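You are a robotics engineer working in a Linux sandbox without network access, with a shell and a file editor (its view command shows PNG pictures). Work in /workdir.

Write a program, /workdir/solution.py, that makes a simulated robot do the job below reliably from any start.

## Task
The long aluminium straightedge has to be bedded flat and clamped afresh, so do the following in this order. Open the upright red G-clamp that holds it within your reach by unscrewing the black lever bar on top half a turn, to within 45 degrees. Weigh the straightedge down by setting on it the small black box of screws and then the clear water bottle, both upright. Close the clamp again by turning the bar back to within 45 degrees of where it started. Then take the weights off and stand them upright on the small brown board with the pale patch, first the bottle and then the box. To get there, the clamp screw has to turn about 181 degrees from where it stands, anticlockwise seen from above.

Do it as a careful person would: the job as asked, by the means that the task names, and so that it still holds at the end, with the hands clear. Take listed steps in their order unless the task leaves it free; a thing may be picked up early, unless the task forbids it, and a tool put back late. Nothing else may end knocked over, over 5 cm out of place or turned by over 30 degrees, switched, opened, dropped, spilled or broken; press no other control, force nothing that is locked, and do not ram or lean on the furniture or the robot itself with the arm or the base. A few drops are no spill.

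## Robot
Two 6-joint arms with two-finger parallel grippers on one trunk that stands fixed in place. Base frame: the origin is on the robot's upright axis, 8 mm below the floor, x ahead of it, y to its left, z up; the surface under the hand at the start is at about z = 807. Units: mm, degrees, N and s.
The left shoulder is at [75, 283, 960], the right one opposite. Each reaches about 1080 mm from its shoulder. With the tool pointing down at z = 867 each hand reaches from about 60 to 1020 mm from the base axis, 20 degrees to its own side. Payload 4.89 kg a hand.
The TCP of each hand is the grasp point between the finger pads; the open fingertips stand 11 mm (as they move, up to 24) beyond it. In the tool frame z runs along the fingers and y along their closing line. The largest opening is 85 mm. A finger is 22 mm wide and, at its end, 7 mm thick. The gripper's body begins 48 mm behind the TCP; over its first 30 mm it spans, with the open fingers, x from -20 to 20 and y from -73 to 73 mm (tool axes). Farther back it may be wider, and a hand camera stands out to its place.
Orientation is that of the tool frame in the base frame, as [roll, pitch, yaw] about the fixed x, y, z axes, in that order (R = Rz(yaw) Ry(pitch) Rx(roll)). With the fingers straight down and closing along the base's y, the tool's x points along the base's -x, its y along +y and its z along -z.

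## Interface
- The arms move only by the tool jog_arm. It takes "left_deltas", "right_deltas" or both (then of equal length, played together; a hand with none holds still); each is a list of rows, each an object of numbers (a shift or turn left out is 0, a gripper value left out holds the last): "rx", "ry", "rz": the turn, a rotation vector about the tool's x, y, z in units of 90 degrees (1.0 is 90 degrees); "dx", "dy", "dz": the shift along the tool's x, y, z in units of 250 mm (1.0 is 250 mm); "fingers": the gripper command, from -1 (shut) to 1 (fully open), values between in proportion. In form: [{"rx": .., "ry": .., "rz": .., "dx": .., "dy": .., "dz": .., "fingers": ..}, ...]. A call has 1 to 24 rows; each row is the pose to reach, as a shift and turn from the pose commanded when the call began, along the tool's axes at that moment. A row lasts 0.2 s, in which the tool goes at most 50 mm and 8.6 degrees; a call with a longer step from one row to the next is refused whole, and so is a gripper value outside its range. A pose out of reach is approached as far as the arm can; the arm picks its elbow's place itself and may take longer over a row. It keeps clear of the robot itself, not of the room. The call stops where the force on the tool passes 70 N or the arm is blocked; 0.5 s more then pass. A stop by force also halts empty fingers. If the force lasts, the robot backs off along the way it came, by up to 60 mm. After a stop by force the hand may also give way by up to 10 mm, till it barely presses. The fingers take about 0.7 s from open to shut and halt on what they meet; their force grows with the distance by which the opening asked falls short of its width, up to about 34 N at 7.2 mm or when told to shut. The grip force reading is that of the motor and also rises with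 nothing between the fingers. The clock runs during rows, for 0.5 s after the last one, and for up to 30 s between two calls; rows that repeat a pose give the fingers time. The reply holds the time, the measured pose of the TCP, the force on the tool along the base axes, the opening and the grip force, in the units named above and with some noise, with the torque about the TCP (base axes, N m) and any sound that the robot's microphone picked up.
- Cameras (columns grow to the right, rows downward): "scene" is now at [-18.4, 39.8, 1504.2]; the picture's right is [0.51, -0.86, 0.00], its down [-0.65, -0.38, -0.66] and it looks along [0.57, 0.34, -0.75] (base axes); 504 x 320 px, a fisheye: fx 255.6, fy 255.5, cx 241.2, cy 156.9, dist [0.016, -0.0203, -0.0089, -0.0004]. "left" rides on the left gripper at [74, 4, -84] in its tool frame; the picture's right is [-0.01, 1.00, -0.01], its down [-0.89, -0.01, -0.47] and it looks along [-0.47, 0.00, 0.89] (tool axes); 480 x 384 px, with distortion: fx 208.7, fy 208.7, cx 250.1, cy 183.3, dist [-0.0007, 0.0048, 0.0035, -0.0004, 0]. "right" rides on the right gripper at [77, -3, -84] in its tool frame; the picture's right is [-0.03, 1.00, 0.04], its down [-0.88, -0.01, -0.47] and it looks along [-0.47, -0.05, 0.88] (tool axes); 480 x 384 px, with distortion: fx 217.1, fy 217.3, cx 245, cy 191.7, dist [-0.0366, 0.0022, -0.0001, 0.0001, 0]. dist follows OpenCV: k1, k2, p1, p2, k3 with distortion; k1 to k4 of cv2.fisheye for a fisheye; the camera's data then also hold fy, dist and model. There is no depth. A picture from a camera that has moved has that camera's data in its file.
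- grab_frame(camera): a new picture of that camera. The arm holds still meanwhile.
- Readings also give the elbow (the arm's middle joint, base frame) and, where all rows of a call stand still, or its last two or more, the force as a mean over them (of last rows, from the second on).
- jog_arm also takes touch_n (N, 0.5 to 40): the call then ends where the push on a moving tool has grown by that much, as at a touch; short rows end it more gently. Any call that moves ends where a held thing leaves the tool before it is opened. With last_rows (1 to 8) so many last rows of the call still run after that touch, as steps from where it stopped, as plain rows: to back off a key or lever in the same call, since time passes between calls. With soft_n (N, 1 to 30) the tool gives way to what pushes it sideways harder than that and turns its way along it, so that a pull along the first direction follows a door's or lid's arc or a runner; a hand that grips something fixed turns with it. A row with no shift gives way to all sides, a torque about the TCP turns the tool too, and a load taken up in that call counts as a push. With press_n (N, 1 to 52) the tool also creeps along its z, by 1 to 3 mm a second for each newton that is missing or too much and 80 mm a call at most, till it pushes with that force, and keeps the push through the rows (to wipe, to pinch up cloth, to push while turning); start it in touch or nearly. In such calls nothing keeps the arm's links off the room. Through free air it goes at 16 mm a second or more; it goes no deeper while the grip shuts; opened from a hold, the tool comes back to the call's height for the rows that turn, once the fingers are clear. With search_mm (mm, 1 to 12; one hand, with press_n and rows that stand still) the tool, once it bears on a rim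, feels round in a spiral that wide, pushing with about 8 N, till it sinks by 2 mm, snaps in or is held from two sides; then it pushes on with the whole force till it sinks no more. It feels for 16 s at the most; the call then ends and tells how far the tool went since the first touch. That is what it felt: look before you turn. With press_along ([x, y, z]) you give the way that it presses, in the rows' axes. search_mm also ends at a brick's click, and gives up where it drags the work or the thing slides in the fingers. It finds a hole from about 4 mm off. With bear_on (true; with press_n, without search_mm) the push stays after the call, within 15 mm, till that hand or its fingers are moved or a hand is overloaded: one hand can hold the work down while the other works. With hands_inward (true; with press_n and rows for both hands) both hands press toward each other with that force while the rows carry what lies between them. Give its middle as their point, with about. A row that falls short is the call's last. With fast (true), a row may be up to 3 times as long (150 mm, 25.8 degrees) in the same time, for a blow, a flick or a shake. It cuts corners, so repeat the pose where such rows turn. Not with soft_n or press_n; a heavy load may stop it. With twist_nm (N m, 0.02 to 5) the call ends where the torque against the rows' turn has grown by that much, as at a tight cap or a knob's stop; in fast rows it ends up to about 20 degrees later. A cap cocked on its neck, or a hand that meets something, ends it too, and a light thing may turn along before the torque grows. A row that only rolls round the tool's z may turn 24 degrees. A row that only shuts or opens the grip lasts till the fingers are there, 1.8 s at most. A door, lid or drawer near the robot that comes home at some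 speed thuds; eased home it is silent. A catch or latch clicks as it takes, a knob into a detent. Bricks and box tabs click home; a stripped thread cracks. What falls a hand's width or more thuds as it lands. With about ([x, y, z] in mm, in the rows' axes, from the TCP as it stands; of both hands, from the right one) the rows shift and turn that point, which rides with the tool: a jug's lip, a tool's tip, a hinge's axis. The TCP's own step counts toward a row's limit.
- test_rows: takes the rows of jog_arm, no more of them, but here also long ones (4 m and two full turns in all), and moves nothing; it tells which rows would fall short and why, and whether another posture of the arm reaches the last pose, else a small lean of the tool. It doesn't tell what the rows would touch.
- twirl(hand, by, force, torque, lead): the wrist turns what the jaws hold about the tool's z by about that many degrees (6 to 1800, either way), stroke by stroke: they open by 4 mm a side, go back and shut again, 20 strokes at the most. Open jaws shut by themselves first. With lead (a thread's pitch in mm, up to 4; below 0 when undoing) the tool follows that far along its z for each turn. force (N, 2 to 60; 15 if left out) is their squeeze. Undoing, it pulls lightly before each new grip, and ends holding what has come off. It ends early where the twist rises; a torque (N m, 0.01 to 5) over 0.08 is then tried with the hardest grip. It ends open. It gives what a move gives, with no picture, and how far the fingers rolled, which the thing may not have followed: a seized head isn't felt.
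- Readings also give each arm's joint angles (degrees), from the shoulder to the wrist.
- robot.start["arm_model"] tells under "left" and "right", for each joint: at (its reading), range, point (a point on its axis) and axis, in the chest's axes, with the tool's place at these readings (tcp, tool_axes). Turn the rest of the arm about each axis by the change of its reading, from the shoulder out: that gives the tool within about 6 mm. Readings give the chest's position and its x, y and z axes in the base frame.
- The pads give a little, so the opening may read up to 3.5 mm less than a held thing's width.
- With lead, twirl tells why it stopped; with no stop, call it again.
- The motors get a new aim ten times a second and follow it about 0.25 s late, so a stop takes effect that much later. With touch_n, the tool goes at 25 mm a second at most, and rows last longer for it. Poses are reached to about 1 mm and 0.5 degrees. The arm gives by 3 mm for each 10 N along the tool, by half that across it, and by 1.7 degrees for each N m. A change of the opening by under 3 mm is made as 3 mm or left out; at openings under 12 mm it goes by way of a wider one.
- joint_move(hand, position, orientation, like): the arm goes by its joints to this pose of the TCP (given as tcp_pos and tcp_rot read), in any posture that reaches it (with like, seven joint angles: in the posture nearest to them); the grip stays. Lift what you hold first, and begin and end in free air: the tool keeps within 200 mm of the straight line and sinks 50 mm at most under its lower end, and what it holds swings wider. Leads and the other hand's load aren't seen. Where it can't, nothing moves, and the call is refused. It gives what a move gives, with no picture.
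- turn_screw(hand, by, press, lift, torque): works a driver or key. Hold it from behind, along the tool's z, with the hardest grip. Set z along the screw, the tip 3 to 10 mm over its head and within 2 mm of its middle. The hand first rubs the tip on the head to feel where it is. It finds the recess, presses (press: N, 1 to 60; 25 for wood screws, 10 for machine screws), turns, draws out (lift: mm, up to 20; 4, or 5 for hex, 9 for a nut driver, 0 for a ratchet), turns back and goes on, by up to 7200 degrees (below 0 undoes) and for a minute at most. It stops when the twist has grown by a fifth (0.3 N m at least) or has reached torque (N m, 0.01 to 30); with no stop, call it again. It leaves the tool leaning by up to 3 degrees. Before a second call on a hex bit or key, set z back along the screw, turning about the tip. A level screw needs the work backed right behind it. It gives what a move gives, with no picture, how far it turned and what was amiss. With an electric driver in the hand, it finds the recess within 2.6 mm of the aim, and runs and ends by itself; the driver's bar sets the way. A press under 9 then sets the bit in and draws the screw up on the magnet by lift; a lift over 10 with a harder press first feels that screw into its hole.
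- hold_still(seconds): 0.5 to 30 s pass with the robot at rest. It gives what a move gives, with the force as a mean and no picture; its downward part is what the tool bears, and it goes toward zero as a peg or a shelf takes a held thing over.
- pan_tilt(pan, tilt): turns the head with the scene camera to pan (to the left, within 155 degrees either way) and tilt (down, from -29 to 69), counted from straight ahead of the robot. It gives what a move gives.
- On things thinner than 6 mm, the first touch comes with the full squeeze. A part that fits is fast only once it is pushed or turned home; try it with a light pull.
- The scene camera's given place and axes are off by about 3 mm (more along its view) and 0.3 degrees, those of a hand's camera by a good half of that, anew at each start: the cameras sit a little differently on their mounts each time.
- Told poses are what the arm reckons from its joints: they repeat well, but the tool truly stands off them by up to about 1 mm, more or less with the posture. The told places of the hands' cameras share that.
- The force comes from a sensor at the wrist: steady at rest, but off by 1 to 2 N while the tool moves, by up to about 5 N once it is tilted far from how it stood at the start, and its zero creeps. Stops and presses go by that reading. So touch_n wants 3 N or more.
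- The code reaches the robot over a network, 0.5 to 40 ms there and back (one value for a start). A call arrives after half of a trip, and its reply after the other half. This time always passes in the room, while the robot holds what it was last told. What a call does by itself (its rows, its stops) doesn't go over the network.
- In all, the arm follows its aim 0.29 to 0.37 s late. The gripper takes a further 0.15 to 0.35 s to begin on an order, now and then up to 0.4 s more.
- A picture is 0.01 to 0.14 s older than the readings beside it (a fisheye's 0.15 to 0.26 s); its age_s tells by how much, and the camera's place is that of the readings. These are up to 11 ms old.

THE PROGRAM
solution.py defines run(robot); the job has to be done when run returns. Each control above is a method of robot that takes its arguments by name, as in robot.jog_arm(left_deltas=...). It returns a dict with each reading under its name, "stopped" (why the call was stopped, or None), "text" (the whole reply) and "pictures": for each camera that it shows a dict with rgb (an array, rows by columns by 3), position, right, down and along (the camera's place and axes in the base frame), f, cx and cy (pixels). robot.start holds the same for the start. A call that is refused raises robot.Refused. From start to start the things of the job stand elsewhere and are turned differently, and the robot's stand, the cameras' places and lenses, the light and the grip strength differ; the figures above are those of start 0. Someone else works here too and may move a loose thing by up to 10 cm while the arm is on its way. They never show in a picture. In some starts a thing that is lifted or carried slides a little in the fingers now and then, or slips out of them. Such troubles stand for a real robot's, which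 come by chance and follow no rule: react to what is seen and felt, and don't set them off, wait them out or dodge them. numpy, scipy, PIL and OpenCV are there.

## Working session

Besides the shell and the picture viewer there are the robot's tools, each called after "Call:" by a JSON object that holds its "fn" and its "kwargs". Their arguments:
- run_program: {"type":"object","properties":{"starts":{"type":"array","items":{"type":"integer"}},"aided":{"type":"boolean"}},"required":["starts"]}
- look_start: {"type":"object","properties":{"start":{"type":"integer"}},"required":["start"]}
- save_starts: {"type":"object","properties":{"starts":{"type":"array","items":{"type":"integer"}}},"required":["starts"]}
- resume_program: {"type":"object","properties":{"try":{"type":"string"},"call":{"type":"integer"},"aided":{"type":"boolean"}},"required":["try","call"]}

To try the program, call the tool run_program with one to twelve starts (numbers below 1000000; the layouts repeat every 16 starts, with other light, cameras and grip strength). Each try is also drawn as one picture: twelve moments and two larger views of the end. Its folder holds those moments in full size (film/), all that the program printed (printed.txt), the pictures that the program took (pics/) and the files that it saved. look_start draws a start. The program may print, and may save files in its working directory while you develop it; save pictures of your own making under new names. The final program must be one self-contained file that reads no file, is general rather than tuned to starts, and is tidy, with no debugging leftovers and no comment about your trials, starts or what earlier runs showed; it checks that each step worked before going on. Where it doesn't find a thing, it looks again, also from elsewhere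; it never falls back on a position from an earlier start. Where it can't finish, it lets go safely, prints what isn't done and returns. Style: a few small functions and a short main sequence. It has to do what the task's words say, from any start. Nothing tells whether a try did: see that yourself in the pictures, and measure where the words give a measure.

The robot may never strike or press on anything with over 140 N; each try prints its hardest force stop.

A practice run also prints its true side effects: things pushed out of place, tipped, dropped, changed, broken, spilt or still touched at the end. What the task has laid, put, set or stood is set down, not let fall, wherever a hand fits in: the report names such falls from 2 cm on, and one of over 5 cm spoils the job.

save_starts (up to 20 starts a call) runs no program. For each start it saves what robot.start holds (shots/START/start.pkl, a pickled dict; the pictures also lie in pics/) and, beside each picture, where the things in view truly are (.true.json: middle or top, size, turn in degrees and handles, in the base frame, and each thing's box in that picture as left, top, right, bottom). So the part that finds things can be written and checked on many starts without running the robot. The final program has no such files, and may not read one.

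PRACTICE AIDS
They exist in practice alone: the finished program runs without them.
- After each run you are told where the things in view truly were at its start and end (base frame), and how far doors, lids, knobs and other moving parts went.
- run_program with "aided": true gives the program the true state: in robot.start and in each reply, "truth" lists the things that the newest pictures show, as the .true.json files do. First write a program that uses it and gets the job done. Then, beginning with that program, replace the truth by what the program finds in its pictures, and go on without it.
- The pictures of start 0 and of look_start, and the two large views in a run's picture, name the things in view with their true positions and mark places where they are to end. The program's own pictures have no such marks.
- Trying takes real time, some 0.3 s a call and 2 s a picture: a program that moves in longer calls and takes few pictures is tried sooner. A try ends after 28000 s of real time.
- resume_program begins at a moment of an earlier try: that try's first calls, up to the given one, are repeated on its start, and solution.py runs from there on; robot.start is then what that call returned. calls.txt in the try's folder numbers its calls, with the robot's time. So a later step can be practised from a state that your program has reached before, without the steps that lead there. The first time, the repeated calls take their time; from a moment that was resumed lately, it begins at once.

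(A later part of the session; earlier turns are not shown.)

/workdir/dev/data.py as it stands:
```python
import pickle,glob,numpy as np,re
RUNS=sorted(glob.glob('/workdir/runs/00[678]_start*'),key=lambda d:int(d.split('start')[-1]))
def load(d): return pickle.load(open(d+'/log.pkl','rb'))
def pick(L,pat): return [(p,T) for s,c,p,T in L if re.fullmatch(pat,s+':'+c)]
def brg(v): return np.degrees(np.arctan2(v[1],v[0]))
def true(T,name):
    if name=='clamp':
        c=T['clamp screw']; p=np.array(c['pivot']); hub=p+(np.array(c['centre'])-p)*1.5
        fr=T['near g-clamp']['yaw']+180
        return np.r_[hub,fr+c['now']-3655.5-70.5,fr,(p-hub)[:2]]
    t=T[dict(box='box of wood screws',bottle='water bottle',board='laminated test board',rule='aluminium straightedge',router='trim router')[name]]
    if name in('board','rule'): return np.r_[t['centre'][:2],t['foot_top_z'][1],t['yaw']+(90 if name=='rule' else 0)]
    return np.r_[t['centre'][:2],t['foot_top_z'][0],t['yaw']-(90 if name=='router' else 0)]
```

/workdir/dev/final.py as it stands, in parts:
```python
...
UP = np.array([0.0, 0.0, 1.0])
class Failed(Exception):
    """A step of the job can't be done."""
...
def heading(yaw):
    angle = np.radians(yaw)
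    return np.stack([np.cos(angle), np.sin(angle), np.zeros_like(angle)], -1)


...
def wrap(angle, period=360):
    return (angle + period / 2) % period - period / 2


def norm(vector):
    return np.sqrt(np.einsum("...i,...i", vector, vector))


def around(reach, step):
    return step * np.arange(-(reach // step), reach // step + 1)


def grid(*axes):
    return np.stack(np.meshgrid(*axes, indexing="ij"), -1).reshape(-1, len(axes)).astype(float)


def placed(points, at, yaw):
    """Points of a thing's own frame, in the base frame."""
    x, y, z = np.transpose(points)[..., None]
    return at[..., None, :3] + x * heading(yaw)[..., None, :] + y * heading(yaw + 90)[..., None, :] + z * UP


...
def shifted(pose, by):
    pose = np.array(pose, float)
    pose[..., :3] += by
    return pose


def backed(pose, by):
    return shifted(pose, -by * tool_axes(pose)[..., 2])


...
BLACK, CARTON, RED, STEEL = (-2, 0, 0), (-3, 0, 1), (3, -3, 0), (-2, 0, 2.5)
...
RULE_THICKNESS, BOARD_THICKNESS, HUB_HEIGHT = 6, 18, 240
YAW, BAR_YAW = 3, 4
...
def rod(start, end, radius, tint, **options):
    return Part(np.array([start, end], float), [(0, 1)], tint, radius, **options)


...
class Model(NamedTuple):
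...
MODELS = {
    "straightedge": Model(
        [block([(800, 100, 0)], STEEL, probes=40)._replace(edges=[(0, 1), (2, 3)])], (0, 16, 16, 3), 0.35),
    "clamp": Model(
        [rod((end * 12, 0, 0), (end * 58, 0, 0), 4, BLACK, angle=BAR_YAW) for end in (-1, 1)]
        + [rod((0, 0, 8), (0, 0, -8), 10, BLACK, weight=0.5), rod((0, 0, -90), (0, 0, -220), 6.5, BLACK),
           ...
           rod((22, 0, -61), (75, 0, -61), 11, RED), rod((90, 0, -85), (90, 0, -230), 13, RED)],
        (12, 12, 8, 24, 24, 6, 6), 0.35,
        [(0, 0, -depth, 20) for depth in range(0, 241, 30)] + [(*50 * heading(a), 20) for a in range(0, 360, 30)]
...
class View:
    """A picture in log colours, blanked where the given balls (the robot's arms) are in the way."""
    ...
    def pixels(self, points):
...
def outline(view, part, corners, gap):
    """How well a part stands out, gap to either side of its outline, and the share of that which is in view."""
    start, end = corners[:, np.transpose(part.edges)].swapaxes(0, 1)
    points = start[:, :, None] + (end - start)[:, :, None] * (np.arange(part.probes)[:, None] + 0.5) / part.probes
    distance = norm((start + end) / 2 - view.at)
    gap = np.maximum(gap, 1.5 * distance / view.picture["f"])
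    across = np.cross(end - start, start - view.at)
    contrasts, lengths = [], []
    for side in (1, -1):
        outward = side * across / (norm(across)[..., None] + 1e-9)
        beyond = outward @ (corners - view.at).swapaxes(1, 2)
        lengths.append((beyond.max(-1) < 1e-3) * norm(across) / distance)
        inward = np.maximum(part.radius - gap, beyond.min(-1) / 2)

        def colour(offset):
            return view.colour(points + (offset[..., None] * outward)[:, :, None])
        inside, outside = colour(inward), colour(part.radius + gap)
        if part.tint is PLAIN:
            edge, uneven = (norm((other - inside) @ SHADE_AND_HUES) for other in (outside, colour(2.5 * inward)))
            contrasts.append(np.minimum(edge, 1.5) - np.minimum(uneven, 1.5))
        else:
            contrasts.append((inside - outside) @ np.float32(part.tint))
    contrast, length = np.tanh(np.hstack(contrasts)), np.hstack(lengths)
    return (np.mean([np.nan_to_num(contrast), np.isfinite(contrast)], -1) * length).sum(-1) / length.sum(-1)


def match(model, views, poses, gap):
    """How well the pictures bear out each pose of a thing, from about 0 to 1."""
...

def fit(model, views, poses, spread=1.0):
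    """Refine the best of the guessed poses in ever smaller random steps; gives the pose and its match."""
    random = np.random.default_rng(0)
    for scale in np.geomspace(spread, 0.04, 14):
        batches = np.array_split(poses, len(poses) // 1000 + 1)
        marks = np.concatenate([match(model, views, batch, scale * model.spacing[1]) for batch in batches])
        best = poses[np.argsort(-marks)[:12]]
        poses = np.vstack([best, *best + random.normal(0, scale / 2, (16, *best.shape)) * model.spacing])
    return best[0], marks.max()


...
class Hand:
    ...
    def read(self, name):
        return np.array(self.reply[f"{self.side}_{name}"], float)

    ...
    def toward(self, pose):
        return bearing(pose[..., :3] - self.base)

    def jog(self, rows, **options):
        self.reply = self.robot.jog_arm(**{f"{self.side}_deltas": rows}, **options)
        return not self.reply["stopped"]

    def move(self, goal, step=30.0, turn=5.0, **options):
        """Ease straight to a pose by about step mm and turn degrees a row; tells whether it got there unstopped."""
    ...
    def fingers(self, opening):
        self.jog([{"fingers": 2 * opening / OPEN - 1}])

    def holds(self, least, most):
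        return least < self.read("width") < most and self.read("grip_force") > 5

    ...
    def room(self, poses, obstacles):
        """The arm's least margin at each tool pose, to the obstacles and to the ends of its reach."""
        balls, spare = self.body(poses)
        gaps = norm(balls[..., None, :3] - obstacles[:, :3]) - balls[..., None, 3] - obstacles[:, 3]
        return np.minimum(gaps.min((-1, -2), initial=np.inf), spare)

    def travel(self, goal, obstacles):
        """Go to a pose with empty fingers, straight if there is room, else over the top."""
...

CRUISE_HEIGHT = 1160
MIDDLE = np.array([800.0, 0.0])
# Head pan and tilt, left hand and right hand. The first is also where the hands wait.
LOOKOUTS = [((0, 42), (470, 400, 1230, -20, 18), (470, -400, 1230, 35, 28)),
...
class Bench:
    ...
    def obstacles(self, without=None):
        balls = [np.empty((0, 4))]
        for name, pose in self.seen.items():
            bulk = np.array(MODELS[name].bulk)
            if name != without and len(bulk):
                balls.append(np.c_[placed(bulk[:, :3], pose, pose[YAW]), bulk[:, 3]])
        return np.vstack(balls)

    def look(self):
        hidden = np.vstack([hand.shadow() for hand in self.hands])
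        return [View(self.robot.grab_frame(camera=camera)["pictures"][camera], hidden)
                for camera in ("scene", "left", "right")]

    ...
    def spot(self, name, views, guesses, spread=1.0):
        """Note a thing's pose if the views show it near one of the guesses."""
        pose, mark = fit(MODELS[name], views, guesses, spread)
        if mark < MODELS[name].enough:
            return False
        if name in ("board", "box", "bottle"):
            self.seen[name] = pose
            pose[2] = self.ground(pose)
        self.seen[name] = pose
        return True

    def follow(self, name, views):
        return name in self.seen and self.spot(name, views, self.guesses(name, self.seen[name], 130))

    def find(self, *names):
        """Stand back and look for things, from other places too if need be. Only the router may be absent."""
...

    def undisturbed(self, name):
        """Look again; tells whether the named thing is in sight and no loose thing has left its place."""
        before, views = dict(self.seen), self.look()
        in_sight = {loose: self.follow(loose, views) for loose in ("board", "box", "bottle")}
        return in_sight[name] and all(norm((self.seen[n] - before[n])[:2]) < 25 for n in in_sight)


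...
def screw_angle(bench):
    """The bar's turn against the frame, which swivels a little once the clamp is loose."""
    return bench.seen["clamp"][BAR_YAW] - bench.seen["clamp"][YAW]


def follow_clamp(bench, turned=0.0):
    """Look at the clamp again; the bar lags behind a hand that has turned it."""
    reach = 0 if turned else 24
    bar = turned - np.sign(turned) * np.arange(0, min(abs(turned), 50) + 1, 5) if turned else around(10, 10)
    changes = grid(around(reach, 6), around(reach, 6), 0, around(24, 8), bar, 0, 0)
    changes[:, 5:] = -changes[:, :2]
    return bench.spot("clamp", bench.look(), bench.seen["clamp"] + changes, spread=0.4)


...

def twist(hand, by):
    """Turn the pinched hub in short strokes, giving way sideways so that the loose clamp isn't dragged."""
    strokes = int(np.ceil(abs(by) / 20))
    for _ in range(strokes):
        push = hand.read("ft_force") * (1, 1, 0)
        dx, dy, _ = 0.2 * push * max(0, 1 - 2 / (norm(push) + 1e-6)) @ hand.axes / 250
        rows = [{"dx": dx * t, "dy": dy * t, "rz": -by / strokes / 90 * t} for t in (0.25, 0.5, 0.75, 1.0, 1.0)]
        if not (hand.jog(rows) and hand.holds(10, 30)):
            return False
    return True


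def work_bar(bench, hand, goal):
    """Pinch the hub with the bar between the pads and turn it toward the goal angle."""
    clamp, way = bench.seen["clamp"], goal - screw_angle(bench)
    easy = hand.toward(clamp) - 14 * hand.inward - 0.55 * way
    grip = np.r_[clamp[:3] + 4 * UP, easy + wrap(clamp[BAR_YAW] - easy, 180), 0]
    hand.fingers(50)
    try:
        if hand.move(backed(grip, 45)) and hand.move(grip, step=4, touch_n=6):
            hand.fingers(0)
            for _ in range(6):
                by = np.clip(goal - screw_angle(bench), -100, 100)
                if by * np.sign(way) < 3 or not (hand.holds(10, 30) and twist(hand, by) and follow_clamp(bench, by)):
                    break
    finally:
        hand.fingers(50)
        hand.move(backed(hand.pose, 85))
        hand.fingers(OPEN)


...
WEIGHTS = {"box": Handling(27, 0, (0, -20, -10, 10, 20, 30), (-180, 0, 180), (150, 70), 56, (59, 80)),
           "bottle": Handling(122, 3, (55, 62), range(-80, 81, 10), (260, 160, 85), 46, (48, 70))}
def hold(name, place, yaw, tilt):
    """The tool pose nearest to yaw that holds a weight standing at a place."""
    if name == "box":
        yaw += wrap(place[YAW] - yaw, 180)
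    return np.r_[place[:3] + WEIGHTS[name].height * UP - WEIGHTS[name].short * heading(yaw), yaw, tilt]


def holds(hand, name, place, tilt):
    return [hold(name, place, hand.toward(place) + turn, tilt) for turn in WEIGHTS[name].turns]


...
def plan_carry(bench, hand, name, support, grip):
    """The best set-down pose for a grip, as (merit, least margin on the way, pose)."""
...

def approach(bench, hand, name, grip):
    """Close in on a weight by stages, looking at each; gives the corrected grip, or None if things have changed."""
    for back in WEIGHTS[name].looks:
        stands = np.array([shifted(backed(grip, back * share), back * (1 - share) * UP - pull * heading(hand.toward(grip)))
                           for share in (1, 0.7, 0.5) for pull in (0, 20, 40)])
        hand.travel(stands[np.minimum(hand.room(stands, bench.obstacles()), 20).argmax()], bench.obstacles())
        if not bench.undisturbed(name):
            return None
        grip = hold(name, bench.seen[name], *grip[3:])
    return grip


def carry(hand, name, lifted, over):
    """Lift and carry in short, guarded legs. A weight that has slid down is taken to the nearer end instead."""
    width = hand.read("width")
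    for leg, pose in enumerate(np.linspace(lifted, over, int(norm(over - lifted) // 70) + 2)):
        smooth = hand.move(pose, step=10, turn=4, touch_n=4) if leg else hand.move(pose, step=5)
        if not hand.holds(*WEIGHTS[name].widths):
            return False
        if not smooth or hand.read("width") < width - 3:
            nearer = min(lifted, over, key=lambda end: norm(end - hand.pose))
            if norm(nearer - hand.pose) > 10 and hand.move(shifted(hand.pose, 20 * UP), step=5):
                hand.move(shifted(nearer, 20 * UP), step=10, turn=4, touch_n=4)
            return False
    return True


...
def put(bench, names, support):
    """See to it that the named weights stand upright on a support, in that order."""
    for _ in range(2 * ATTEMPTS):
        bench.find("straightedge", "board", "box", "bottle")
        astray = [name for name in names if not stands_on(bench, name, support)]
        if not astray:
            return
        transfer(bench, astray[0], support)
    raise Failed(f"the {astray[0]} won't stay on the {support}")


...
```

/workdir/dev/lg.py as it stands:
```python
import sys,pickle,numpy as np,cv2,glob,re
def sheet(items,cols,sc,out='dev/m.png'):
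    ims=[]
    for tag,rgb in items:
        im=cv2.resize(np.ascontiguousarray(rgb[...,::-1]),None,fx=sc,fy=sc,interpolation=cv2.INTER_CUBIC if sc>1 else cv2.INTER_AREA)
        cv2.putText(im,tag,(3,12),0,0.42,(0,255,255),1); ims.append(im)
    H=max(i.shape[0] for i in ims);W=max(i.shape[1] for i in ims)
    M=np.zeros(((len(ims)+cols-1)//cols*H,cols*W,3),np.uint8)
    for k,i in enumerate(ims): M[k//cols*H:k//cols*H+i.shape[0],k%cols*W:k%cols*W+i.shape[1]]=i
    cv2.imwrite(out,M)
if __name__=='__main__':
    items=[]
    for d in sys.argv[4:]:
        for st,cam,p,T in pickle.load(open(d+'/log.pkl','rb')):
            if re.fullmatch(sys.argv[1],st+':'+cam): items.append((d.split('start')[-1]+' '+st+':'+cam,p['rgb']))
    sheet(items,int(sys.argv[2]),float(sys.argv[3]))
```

```bash
cd /workdir && grep -E 'FIT|>>' runs/009_start101/log.txt | grep -v 'FIT .* straightedge' | cut -c1-130 | awk '/FIT (2[0-9]|3[0-9]|4[0-9])/ || />>/' | tail -60; grep -E 'FIT .* clamp' runs/009_start10[02]/log.txt | cut -d: -f2 | cut -c1-150
```

```text
   FIT 32 bottle 0.49 ok [585. 360. 829.   0.] err [ -9.3 -32.4   3.9] 0.1s
>> approach ['box'] None
>> transfer ['box', 'board'] None
   FIT 33 board 0.50 ok [609. 311. 822.  99.] err [ 5.4  0.5 -3.2  0.6] 0.2s
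   FIT 33 box 0.44 ok [705.  32. 807.   2.] err [ 7.3 -5.5 -5.3  0.6] 0.3s
   FIT 33 bottle 0.57 ok [595. 392. 820.   0.] err [ 1.3  0.2 -4.8] 0.1s
>> plan_grip ['box', 'board'] ('left', array([705.3,  32.5, 837. ,   1.6, -20. ]))
   FIT 34 board 0.37 ok [605. 311. 823. -82.] err [ 0.9 -0.2 -1.7 -0.2] 0.2s
   FIT 34 box 0.44 ok [699.  36. 805.   2.] err [ 1.4 -2.5 -6.9  0.8] 0.3s
   FIT 34 bottle 0.49 ok [586. 363. 828.   0.] err [ -8.3 -28.6   2.7] 0.1s
>> approach ['box'] None
>> transfer ['box', 'board'] None
   FIT 35 board 0.51 ok [609. 311. 823.  99.] err [ 4.8  0.4 -2.   0.9] 0.3s
   FIT 35 box 0.46 ok [707.  31. 804.   2.] err [ 9.3 -7.5 -8.1  0.7] 0.3s
   FIT 35 bottle 0.57 ok [595. 392. 821.   0.] err [ 1.5  0.2 -4.5] 0.1s
>> plan_grip ['box', 'board'] ('left', array([707.3,  30.5, 837.3,   1.7, -20. ]))
   FIT 36 board 0.35 ok [604. 310. 825. -81.] err [-0.  -1.3  0.2  0.6] 0.3s
   FIT 36 box 0.43 ok [700.  36. 807.   1.] err [ 1.8 -2.1 -4.9  0.3] 0.3s
   FIT 36 bottle 0.49 ok [586. 364. 828.   0.] err [ -7.9 -27.6   2.7] 0.1s
>> approach ['box'] None
>> transfer ['box', 'board'] None
   FIT 37 board 0.50 ok [609. 312. 822.  99.] err [ 4.9  1.  -3.1  0.9] 0.3s
   FIT 37 box 0.44 ok [704.  33. 807.   3.] err [ 6.1 -4.9 -5.3  1.7] 0.3s
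   FIT 37 bottle 0.57 ok [595. 392. 820.   0.] err [ 0.7  0.1 -4.8] 0.1s
>> plan_grip ['box', 'board'] ('left', array([704.1,  33.1, 836.8,   2.7, -20. ]))
   FIT 38 board 0.36 ok [604. 311. 824. -81.] err [-0.1  0.1 -1.2  0.7] 0.3s
   FIT 38 box 0.44 ok [700.  35. 806.   2.] err [ 2.2 -2.6 -5.6  0.7] 0.3s
   FIT 38 bottle 0.49 ok [585. 363. 828.   0.] err [ -8.5 -28.5   2.6] 0.1s
>> approach ['box'] None
>> transfer ['box', 'board'] None
   FIT 39 board 0.50 ok [609. 311. 823.  99.] err [ 5.1 -0.3 -2.2  0.5] 0.3s
   FIT 39 box 0.45 ok [706.  31. 805.   3.] err [ 7.8 -6.8 -6.7  1.5] 0.3s
   FIT 39 bottle 0.57 ok [595. 392. 821.   0.] err [ 0.6 -0.2 -4.5] 0.1s
>> plan_grip ['box', 'board'] ('left', array([705.8,  31.2, 837.1,   2.5, -20. ]))
   FIT 40 board 0.37 ok [604. 310. 825. -82.] err [-0.2 -0.6 -0.1  0.5] 0.3s
   FIT 40 box 0.44 ok [700.  36. 807.   2.] err [ 1.5 -2.2 -5.   0.6] 0.3s
   FIT 40 bottle 0.49 ok [586. 364. 828.   0.] err [ -8.4 -27.9   2.6] 0.1s
>> approach ['box'] None
>> transfer ['box', 'board'] None
   FIT 41 board 0.51 ok [609. 311. 822.  99.] err [ 5.2  0.1 -2.9  0.7] 0.3s
   FIT 41 box 0.44 ok [705.  34. 808.   4.] err [ 6.9 -4.3 -4.5  2.5] 0.3s
   FIT 41 bottle 0.57 ok [595. 392. 820.   0.] err [ 0.7  0.1 -4.6] 0.1s
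>> plan_grip ['box', 'board'] ('left', array([704.9,  33.7, 837. ,   3.5, -20. ]))
   FIT 42 board 0.38 ok [604. 310. 825. -81.] err [ 0.3 -0.6  0.   0.7] 0.3s
   FIT 42 box 0.45 ok [699.  35. 806.   1.] err [ 1.4 -2.8 -5.7  0.3] 0.3s
   FIT 42 bottle 0.49 ok [586. 365. 827.   0.] err [ -8.2 -27.3   2.3] 0.1s
>> approach ['box'] None
>> transfer ['box', 'board'] None
   FIT 43 board 0.51 ok [609. 311. 822.  99.] err [ 5.2 -0.1 -2.6  0.6] 0.2s
   FIT 43 box 0.45 ok [707.  31. 805.   2.] err [ 8.9 -7.2 -7.3  1.5] 0.3s
   FIT 43 bottle 0.57 ok [595. 392. 820.   0.] err [ 0.7 -0.  -4.6] 0.1s
>> plan_grip ['box', 'board'] ('left', array([706.9,  30.8, 837.2,   2.5, -20. ]))
   FIT 44 board 0.36 ok [604. 310. 825. -82.] err [-0.1 -1.3  0.   0.4] 0.2s
   FIT 44 box 0.42 ok [700.  36. 808.   1.] err [ 1.6 -2.2 -3.9  0.1] 0.3s
   FIT 44 bottle 0.49 ok [592. 394. 820.   0.] err [-1.7  1.8 -5.3] 0.1s
   FIT 45 board 0.39 ok [608. 310. 824. -81.] err [ 4.5 -1.  -0.6  1.1] 0.2s
   FIT 45 box 0.45 ok [700.  37. 811.   1.] err [ 2.2 -1.5 -1.3  0.1] 0.3s
   FIT 45 bottle 0.49 ok [586. 367. 827.   0.] err [ -7.9 -25.3   1.8] 0.1s
>> approach ['box'] None
>> transfer ['box', 'board'] None
   FIT 0 clamp 0.62 ok [ 523.   32. 1049.  122.   52.   -1.    3.] err [-0.2 -3.2  0.7 -0.8 -0.4 -1.   2.6] 1.0s
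   FIT 1 clamp 0.64 ok [ 523.   33. 1050.  123.   52.   -2.   -1.] err [-0.1 -1.6  2.3  0.1 -0.4 -1.8 -0.7] 0.2s
   FIT 2 clamp 0.55 ok [ 521.   34. 1049.  135.  131.   -0.   -1.] err [-0.3 -0.8  1.4  1.8 -2.8 -1.7 -1.4] 0.1s
   FIT 3 clamp 0.61 ok [ 523.   34. 1051.  133.  234.    1.   -1.] err [ 1.8  0.8  2.7 -0.2  0.5 -0.9 -2.9] 0.1s
   FIT 4 clamp 0.59 ok [ 523.   34. 1050.  133.  244.    1.    1.] err [ 1.7  0.8  2.  -0.2  0.7 -0.1 -0.8] 0.1s
   FIT 5 clamp 0.60 ok [ 509.   42. 1051.  134.  243.   14.   -8.] err [-0.1 -2.   3.7  0.9 -0.3  0.4  0.8] 0.2s
   FIT 16 clamp 0.60 ok [ 510.   44. 1050.  133.  243.   12.  -11.] err [-0.9 -1.9  2.7  0.4 -0.1  0.4 -0.5] 0.2s
   FIT 17 clamp 0.58 ok [ 510.   45. 1048.  109.  163.    7.  -15.] err [-3.4  2.9 -0.3 -0.9  1.7  2.5 -5.7] 0.2s
   FIT 18 clamp 0.54 ok [ 514.   39. 1052.  107.   75.    2.   -9.] err [-2.5  5.2  3.9 -1.5 12.4  0.2 -7.7] 0.2s
   FIT 19 clamp 0.56 ok [ 517.   37. 1052.  110.   51.    2.   -5.] err [-0.7  4.9  4.3  0.8 18.   2.3 -5.4] 0.2s
   FIT 20 clamp 0.54 ok [ 520.   37. 1054.  110.   49.   -1.   -4.] err [ 1.9  4.8  7.3  1.5 25.6 -0.8 -4.5] 0.2s
   FIT 21 clamp 0.54 ok [ 519.   36. 1054.  110.   49.   -0.   -4.] err [ 0.9  4.4  8.   1.1 31.5 -0.1 -4.5] 0.2s
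   FIT 22 clamp 0.52 ok [ 519.   36. 1054.  110.   46.    2.   -4.] err [ 0.6  3.5  7.5  1.  32.9  1.6 -4.3] 0.2s
   FIT 23 clamp 0.47 ok [ 517.   27. 1056.  109.   39.   -0.    2.] err [-1.5 -4.6  9.8 -0.  25.8 -0.   2.3] 0.2s
   FIT 0 clamp 0.67 ok [ 531.   -7. 1057.  128.   58.    1.   -2.] err [-1.1 -2.8  2.2 -0.6 -0.9  1.  -1.9] 1.0s
   FIT 1 clamp 0.67 ok [ 531.   -4. 1058.  129.   58.    1.   -3.] err [-1.4 -0.4  3.9  0.4 -0.6  0.7 -3. ] 0.2s
   FIT 2 clamp 0.59 ok [ 530.   -7. 1059.  139.  141.   -1.   -0.] err [ 0.8 -3.8  3.2 -0.1  1.1 -3.6 -0.2] 0.1s
   FIT 3 clamp 0.64 ok [ 530.  -12. 1059.  135.  237.    1.    3.] err [-0.2 -7.4  3.5 -3.6 -1.8 -0.9  1.7] 0.1s
   FIT 4 clamp 0.65 ok [ 532.  -11. 1058.  136.  245.    1.    4.] err [ 1.  -6.9  2.4 -2.9 -2.2 -0.9  2.2] 0.1s
   FIT 5 clamp 0.62 ok [ 518.    2. 1058.  139.  248.   13.  -11.] err [-0.9 -0.5  2.2 -0.2  0.1 -0.7 -4.9] 0.2s
   FIT 16 clamp 0.63 ok [ 518.    4. 1057.  139.  248.   13.  -11.] err [-0.7 -1.7  1.6  0.1  0.  -0.3 -2. ] 0.2s
   FIT 17 clamp 0.59 ok [ 521.    3. 1057.  119.  168.    9.  -12.] err [ 0.1  0.3  1.1  1.7  1.5  1.2 -4.8] 0.2s
   FIT 18 clamp 0.54 ok [ 523.   -3. 1057.  113.   81.    4.   -8.] err [-3.2  1.2  1.3 -3.1 12.7  1.4 -6.3] 0.2s
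   FIT 19 clamp 0.51 ok [ 528.   -2. 1059.  116.   48.    4.   -5.] err [ 0.5  4.3  5.   0.5 11.5  2.5 -4.6] 0.2s
   FIT 20 clamp 0.63 ok [ 529.   -7. 1059.  117.   35.   -1.   -2.] err [-0.  -1.3  4.8  0.8 -0.6 -0.5 -2.2] 0.2s
```

```bash
cd /workdir && cat > dev/lk.py <<'E'
import sys,pickle,glob; sys.path.insert(0,'/workdir/dev')
import numpy as np,cv2
import final as F
from lg import sheet
def load(d): return pickle.load(open(d+'/log.pkl','rb'))
def views(e): return [F.View(dict(p,rgb=cv2.imdecode(p['rgb'],1)),e['hidden']) for p in e['pics']]
def draw(v,poses,col=(0,255,0),im=None):
    if im is None:
        im=v.picture['rgb'].copy(); m=np.isnan(v.colours[...,0]); im[m]=im[m]*.75+np.array([0,0,60])
    for name,pose in poses:
        if pose is None: continue
        for part in F.MODELS[name].parts:
            c=F.placed(part.corners,pose,pose[part.angle])
            if len(pose)>5: c[:,:2]-=pose[5:]*part.corners[:,2:]/240
            for i,j in part.edges:
                n=np.cross(c[j]-c[i],c[i]-v.at); n/=F.norm(n)+1e-9
                for s in (1,-1):
                    if ((c-v.at)@(s*n)).max()<1e-3:
                        for a,b in zip(*v.pixels(np.linspace(c[i],c[j],max(3,int(F.norm(c[j]-c[i])/14)))+s*n*part.radius)):
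                            if 0<a<im.shape[1]-1 and 0<b<im.shape[0]-1: im[int(b):int(b)+2,int(a):int(a)+2]=col
    return im
if __name__=='__main__':
    items=[]
    for a in sys.argv[2:]:
        d,ks=a.split(':'); d=sorted(glob.glob('/workdir/runs/*_start'+d))[-1] if d.isdigit() else d; L=load(d)
        for k in map(int,ks.split(',')):
            for v in views(L[k]): items.append(('%s %d %s'%(d[-8:],k,L[k]['stage']),draw(v,[f[:2] for f in L[k]['fits']])))
    sheet(items,3,float(sys.argv[1]))
E
python dev/lk.py 1.25 100:1,18,19 101:34
```

```text
(no output)
```

View /workdir/dev/m.png

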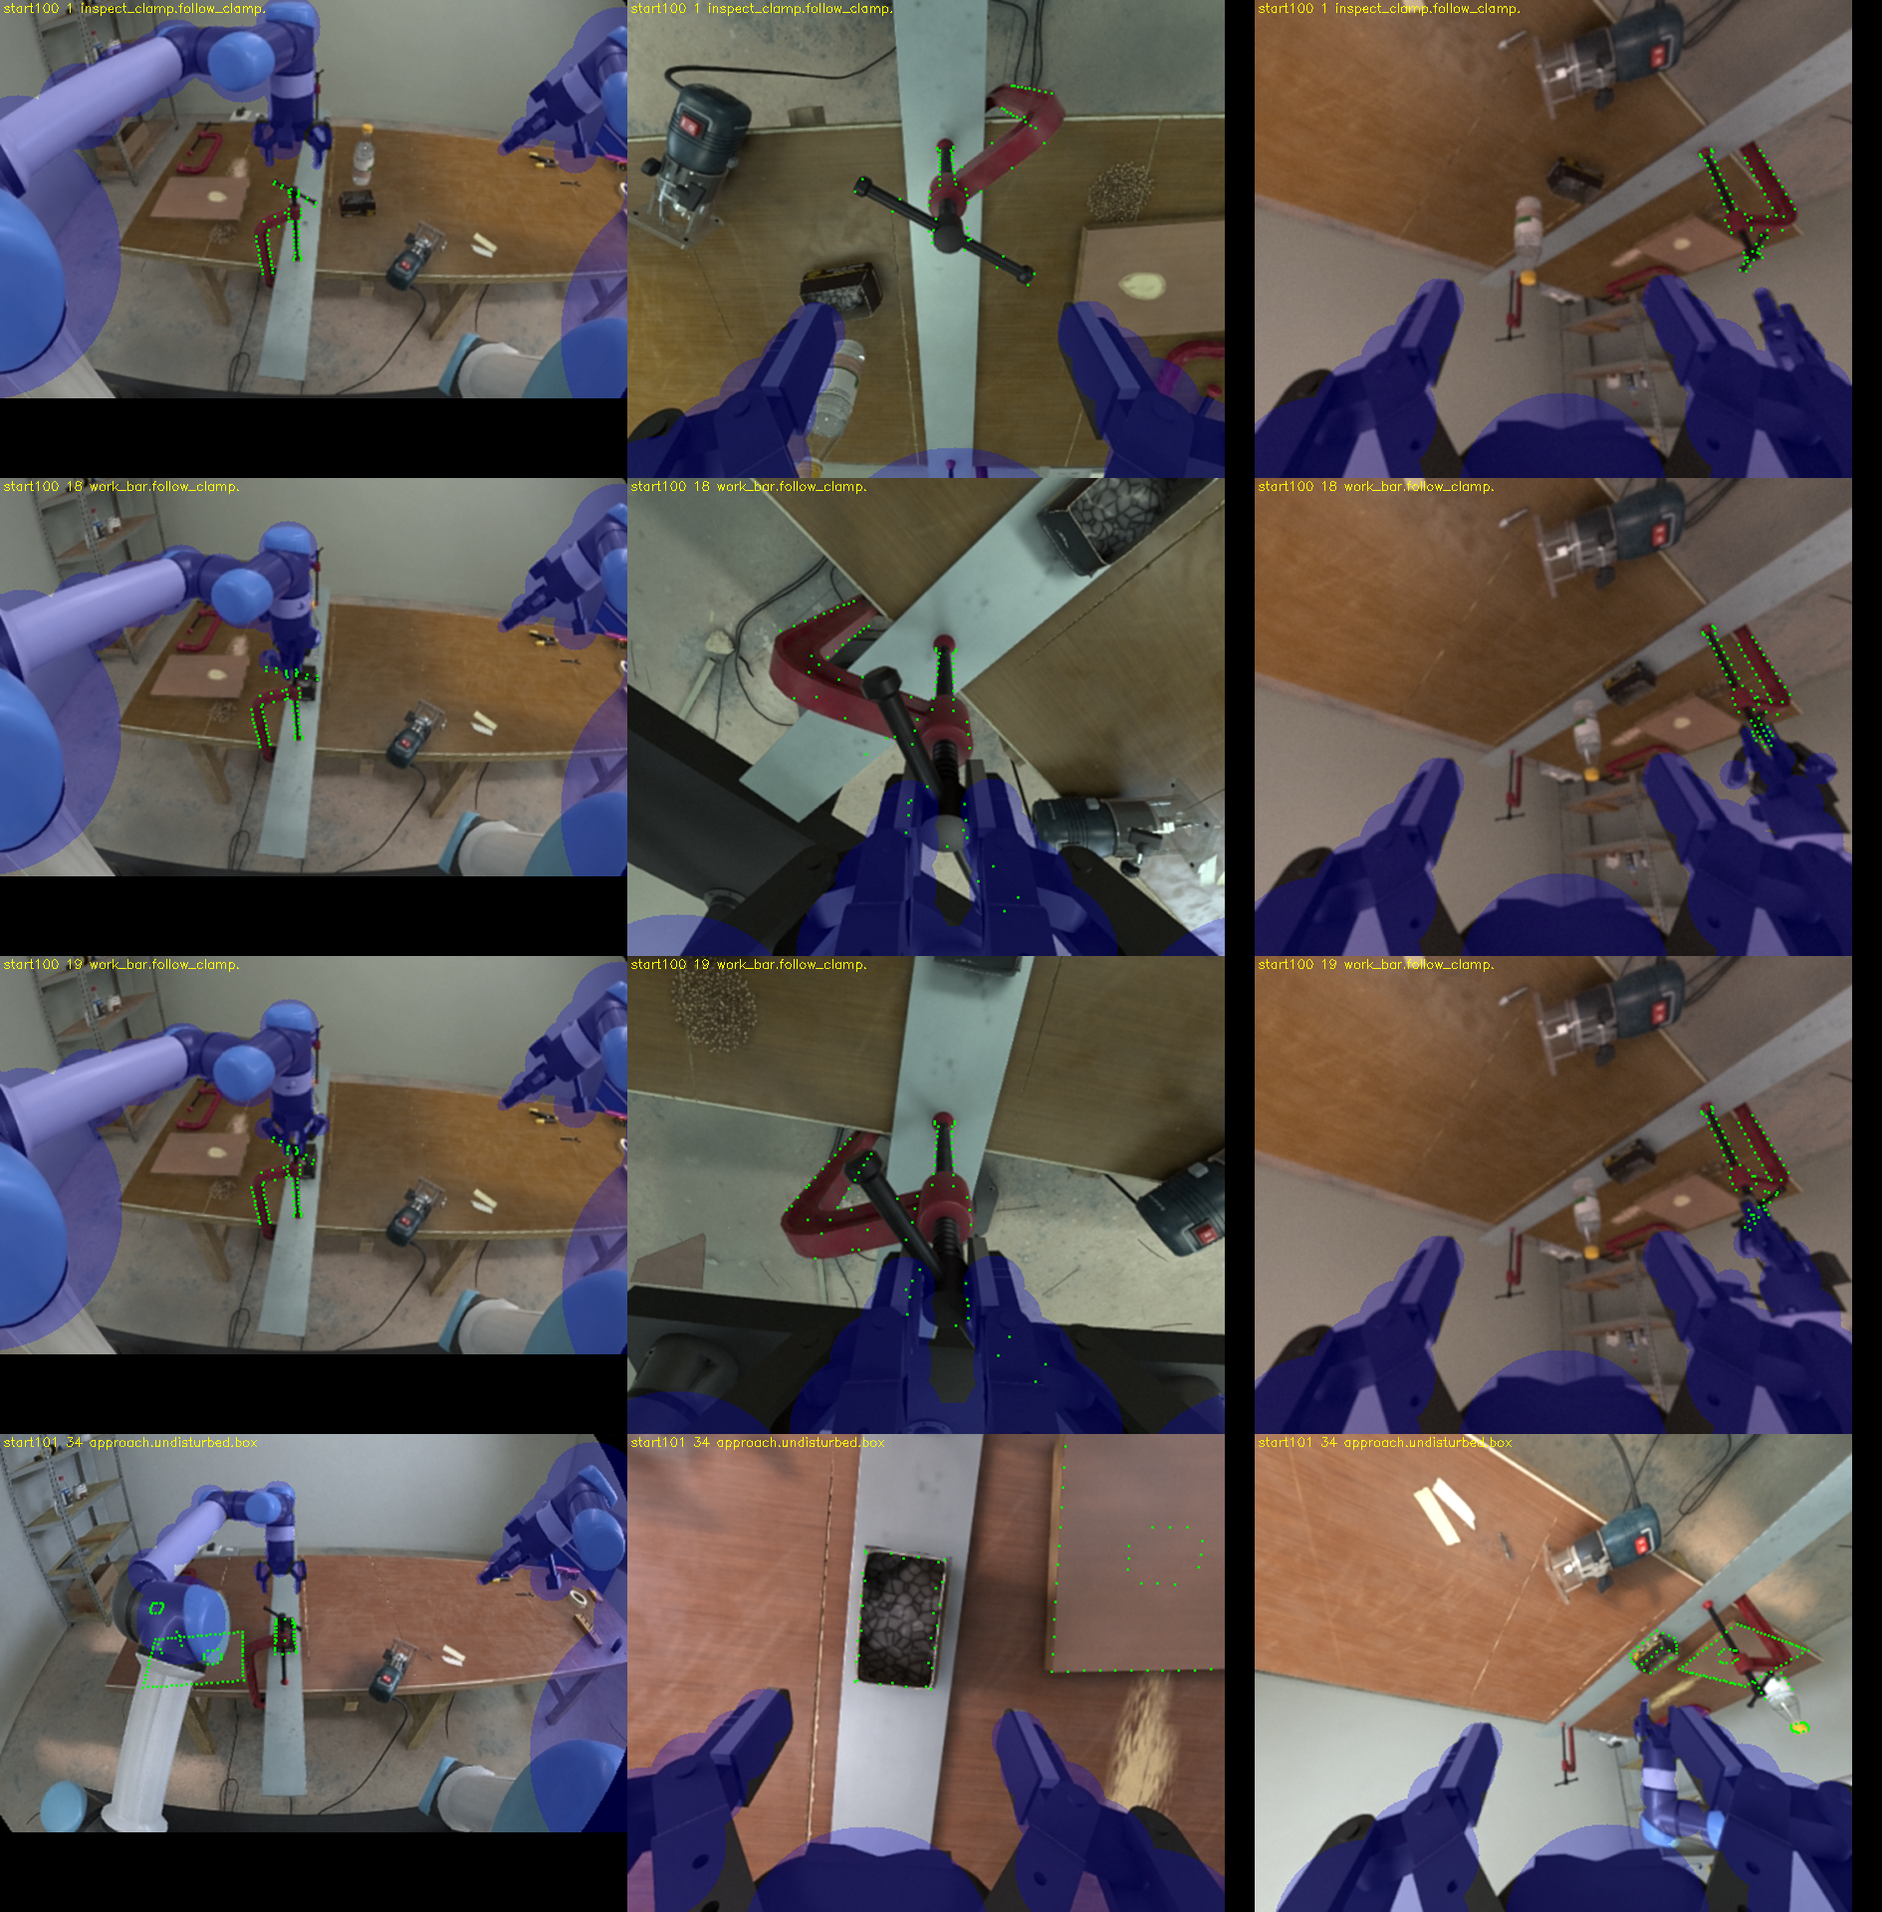

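```bash
cd /workdir && cat > dev/t12.py <<'E'
import sys,time; sys.path.insert(0,'dev')
from data import *; from final import *
np.set_printoptions(suppress=True,precision=2,linewidth=200)
D=[]
for d in RUNS[::2]:
  L=load(d)
  for p,T in pick(L,'(clamp1:left|clampnear1:left|survey:.*)'):
    t=true(T,'clamp'); t[3:5]=t[4],t[3]
    D.append([View(dict(p),np.array([[0,0,-1e5,1.]])),t])
x=np.array([4,0,10,8,-8,6.5,14,10,-61,11,90,13,6.])
def mk(x):
    return Model([rod((e*12,0,x[1]),(e*52,0,x[1]),x[0],BLACK,angle=BAR_YAW) for e in(-1,1)]+[rod((e*56,0,x[1]),(e*59,0,x[1]),x[12],BLACK,angle=BAR_YAW,weight=.3) for e in(-1,1)]+[rod((0,0,x[3]),(0,0,x[4]),x[2],BLACK,weight=.5),rod((0,0,-90),(0,0,-220),x[5],BLACK),
      rod((0,0,-48),(0,0,-76),x[6],RED,weight=.5),rod((0,0,-230),(0,0,-238),x[7],RED,weight=.5),rod((22,0,x[8]),(75,0,x[8]),x[9],RED),rod((x[10],0,-85),(x[10],0,-230),x[11],RED)],(),0)
for it in range(3):
    for v,t in D:
        c=v.picture['cx'],v.picture['cy']; best=[]
        for du,dv in grid(around(3 if it==0 else 1,.75),around(3 if it==0 else 1,.75)):
            v.picture['cx'],v.picture['cy']=c[0]+du,c[1]+dv; best.append((match(mk(x),[v],t[None],0)[0],du,dv))
        _,du,dv=max(best); v.picture['cx'],v.picture['cy']=c[0]+du,c[1]+dv
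    f=lambda x:np.mean([match(mk(x),[v],t[None],0)[0] for v,t in D])
    for i in range(len(x)):
        if i in(3,4): continue
        x=max([x+np.eye(len(x))[i]*s for s in (0,-1.5,-.5,.5,1.5)],key=f)
    print(x,f(x))
E
python dev/t12.py
```

```text
[  4.    0.    8.5   8.   -8.    6.   12.5  10.5 -59.5  10.5  90.5  12.5   5.5] 0.509161211320424
[  4.    0.    8.5   8.   -8.    6.   12.5  10.5 -59.   10.   91.   12.    5. ] 0.5118107024825324
[  4.    0.    8.5   8.   -8.    6.   12.5  10.5 -58.5  10.   91.   12.    5. ] 0.5125661199730853
```

```bash
cd /workdir && cat > dev/ed.py <<'E'
def edit(pairs,path='/workdir/dev/final.py'):
    s=open(path).read()
    for a,b in pairs:
        if isinstance(a,tuple):
            i=s.index(a[0]); j=s.index(a[1],i); s=s[:i]+b+s[j:]
        else:
            assert s.count(a)==1,(s.count(a),a); s=s.replace(a,b)
    open(path,'w').write(s)
E
python - <<'E'
import sys; sys.path.insert(0,'/workdir/dev')
from ed import edit
edit([
(('        [rod((end * 12','        (12, 12, 8, 24'),'''        [rod((end * 12, 0, 0), (end * 56, 0, 0), 4, BLACK, probes=6, angle=BAR_YAW) for end in (-1, 1)]
        + [rod((0, 0, 8), (0, 0, -8), 8.5, BLACK, weight=0.5), rod((0, 0, -90), (0, 0, -220), 6, BLACK),
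           rod((0, 0, -48), (0, 0, -76), 13, RED, weight=0.5), rod((0, 0, -230), (0, 0, -238), 10, RED, weight=0.5),
           rod((22, 0, -59), (75, 0, -59), 10, RED), rod((91, 0, -85), (91, 0, -230), 12, RED)],
'''),
(('    return (np.mean([np.nan_to_num','def fit('),'''    shares = (np.mean([np.nan_to_num(contrast), np.isfinite(contrast)], -1) * length).sum(-1) / length.sum(-1)
    return shares * 700 / np.maximum(distance.mean(-1), 200)


def match(model, views, poses, gap):
    """How well the pictures bear out each pose of a thing, from about 0 to 1."""
    sums = 0
    for part in model.parts:
        corners = placed(part.corners, poses, poses[:, part.angle])
        if poses.shape[1] > 5:
            corners[..., :2] -= poses[:, None, 5:] * part.corners[:, 2:] / HUB_HEIGHT
        sums = sums + part.weight * sum(outline(view, part, corners, gap) for view in views)
    contrast, in_view = sums / sum(part.weight for part in model.parts)
    return contrast / (in_view + 0.5)


'''),
('''its outline, and the share of that which is in view."""''','''its outline, and how much of that is in view.

    Both count for more in a nearer view.
    """'''),
(('    def undisturbed(','# -----'),'''    def glance(self, name):
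        """Look again at a loose thing, and at whether the others have been moved; tells whether it is in sight."""
        views = self.look()
        for other in LOOSE:
            before = self.seen[other]
            if other != name and self.follow(other, views) and norm((self.seen[other] - before)[:2]) < 45:
                self.seen[other] = before
        return self.follow(name, views)


'''),
('if name in ("board", "box", "bottle"):','if name in LOOSE:'),
('bench.find("straightedge", "board", "box", "bottle")','bench.find("straightedge", *LOOSE)'),
('CRUISE_HEIGHT = 1160\n','CRUISE_HEIGHT = 1160\nLOOSE = ("board", "box", "bottle")\n'),
(('def follow_clamp(','def twist('),'''def follow_clamp(bench, hubs, bar_yaws):
    """Look at the clamp again. Its pad stays put, but once loose it leans and its frame swivels."""
    clamp = bench.seen["clamp"]
    guesses = [np.r_[hub, clamp[YAW] + swivel, bar, clamp[:2] + clamp[5:] - hub[:2]]
               for hub in hubs for swivel in around(24, 8) for bar in bar_yaws]
    return bench.spot("clamp", bench.look(), np.array(guesses), spread=0.4)


def inspect_clamp(bench, hand):
    clamp = bench.seen["clamp"]
    for aside in (0, 60, -60):
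        hand.travel(np.r_[clamp[:3] + 85 * UP, bench.seen["straightedge"][YAW] + aside, 0], bench.obstacles())
        if follow_clamp(bench, clamp[:3] + grid(around(24, 6), around(24, 6), 0), clamp[BAR_YAW] + around(64, 8)):
            return
    raise Failed("I can't make out the clamp's bar")


'''),
(('    easy = hand.toward(clamp)','    finally:'),'''    easy = hand.toward(clamp) - 0.45 * way
    grip = np.r_[clamp[:3] + 4 * UP, easy + wrap(clamp[BAR_YAW] - easy, 180), 0]
    hand.fingers(50)
    try:
        if hand.move(backed(grip, 45)) and hand.move(grip, step=4, touch_n=6):
            hand.fingers(0)
            pads_yaw = clamp[BAR_YAW]
            for _ in range(4):
                by = np.clip(goal - screw_angle(bench), -100, 100)
                pads_yaw += by
                if not (by * np.sign(way) > 3 and twist(hand, by) and follow_clamp(
                        bench, hand.pose[:3] + grid(around(6, 3), around(6, 3), -4), pads_yaw + around(28, 4))):
                    break
'''),
('''        if not (hand.jog(rows) and hand.holds(10, 30)):
            return False
    return True''','''        if not (hand.holds(10, 30) and hand.jog(rows)):
            return False
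    return True'''),
(('def approach(','def carry('),'''def approach(bench, hand, name, support, grip):
    """Close in on a weight by stages, looking at each; gives the corrected grip, or None if it no longer serves."""
    looks = WEIGHTS[name].looks
    for back in looks + 2 * looks[-1:]:
        stands = np.array([shifted(backed(grip, back * share), back * (1 - share) * UP - pull * heading(hand.toward(grip)))
                           for share in (1, 0.7, 0.5) for pull in (0, 20, 40)])
        hand.travel(stands[np.minimum(hand.room(stands, bench.obstacles()), 20).argmax()], bench.obstacles())
        if not bench.glance(name):
            return None
        before, grip = grip, hold(name, bench.seen[name], *grip[3:])
        if plan_carry(bench, hand, name, support, grip)[1] < -10:
            return None
        if back == looks[-1] and norm(grip - before) < 15:
            return grip
    return None


'''),
('approach(bench, hand, name, grip)\n','approach(bench, hand, name, support, grip)\n'),
])
E
cat dev/final.py dev/harness.py > solution.py && python -c "import solution"
```

```text
(no output)
```

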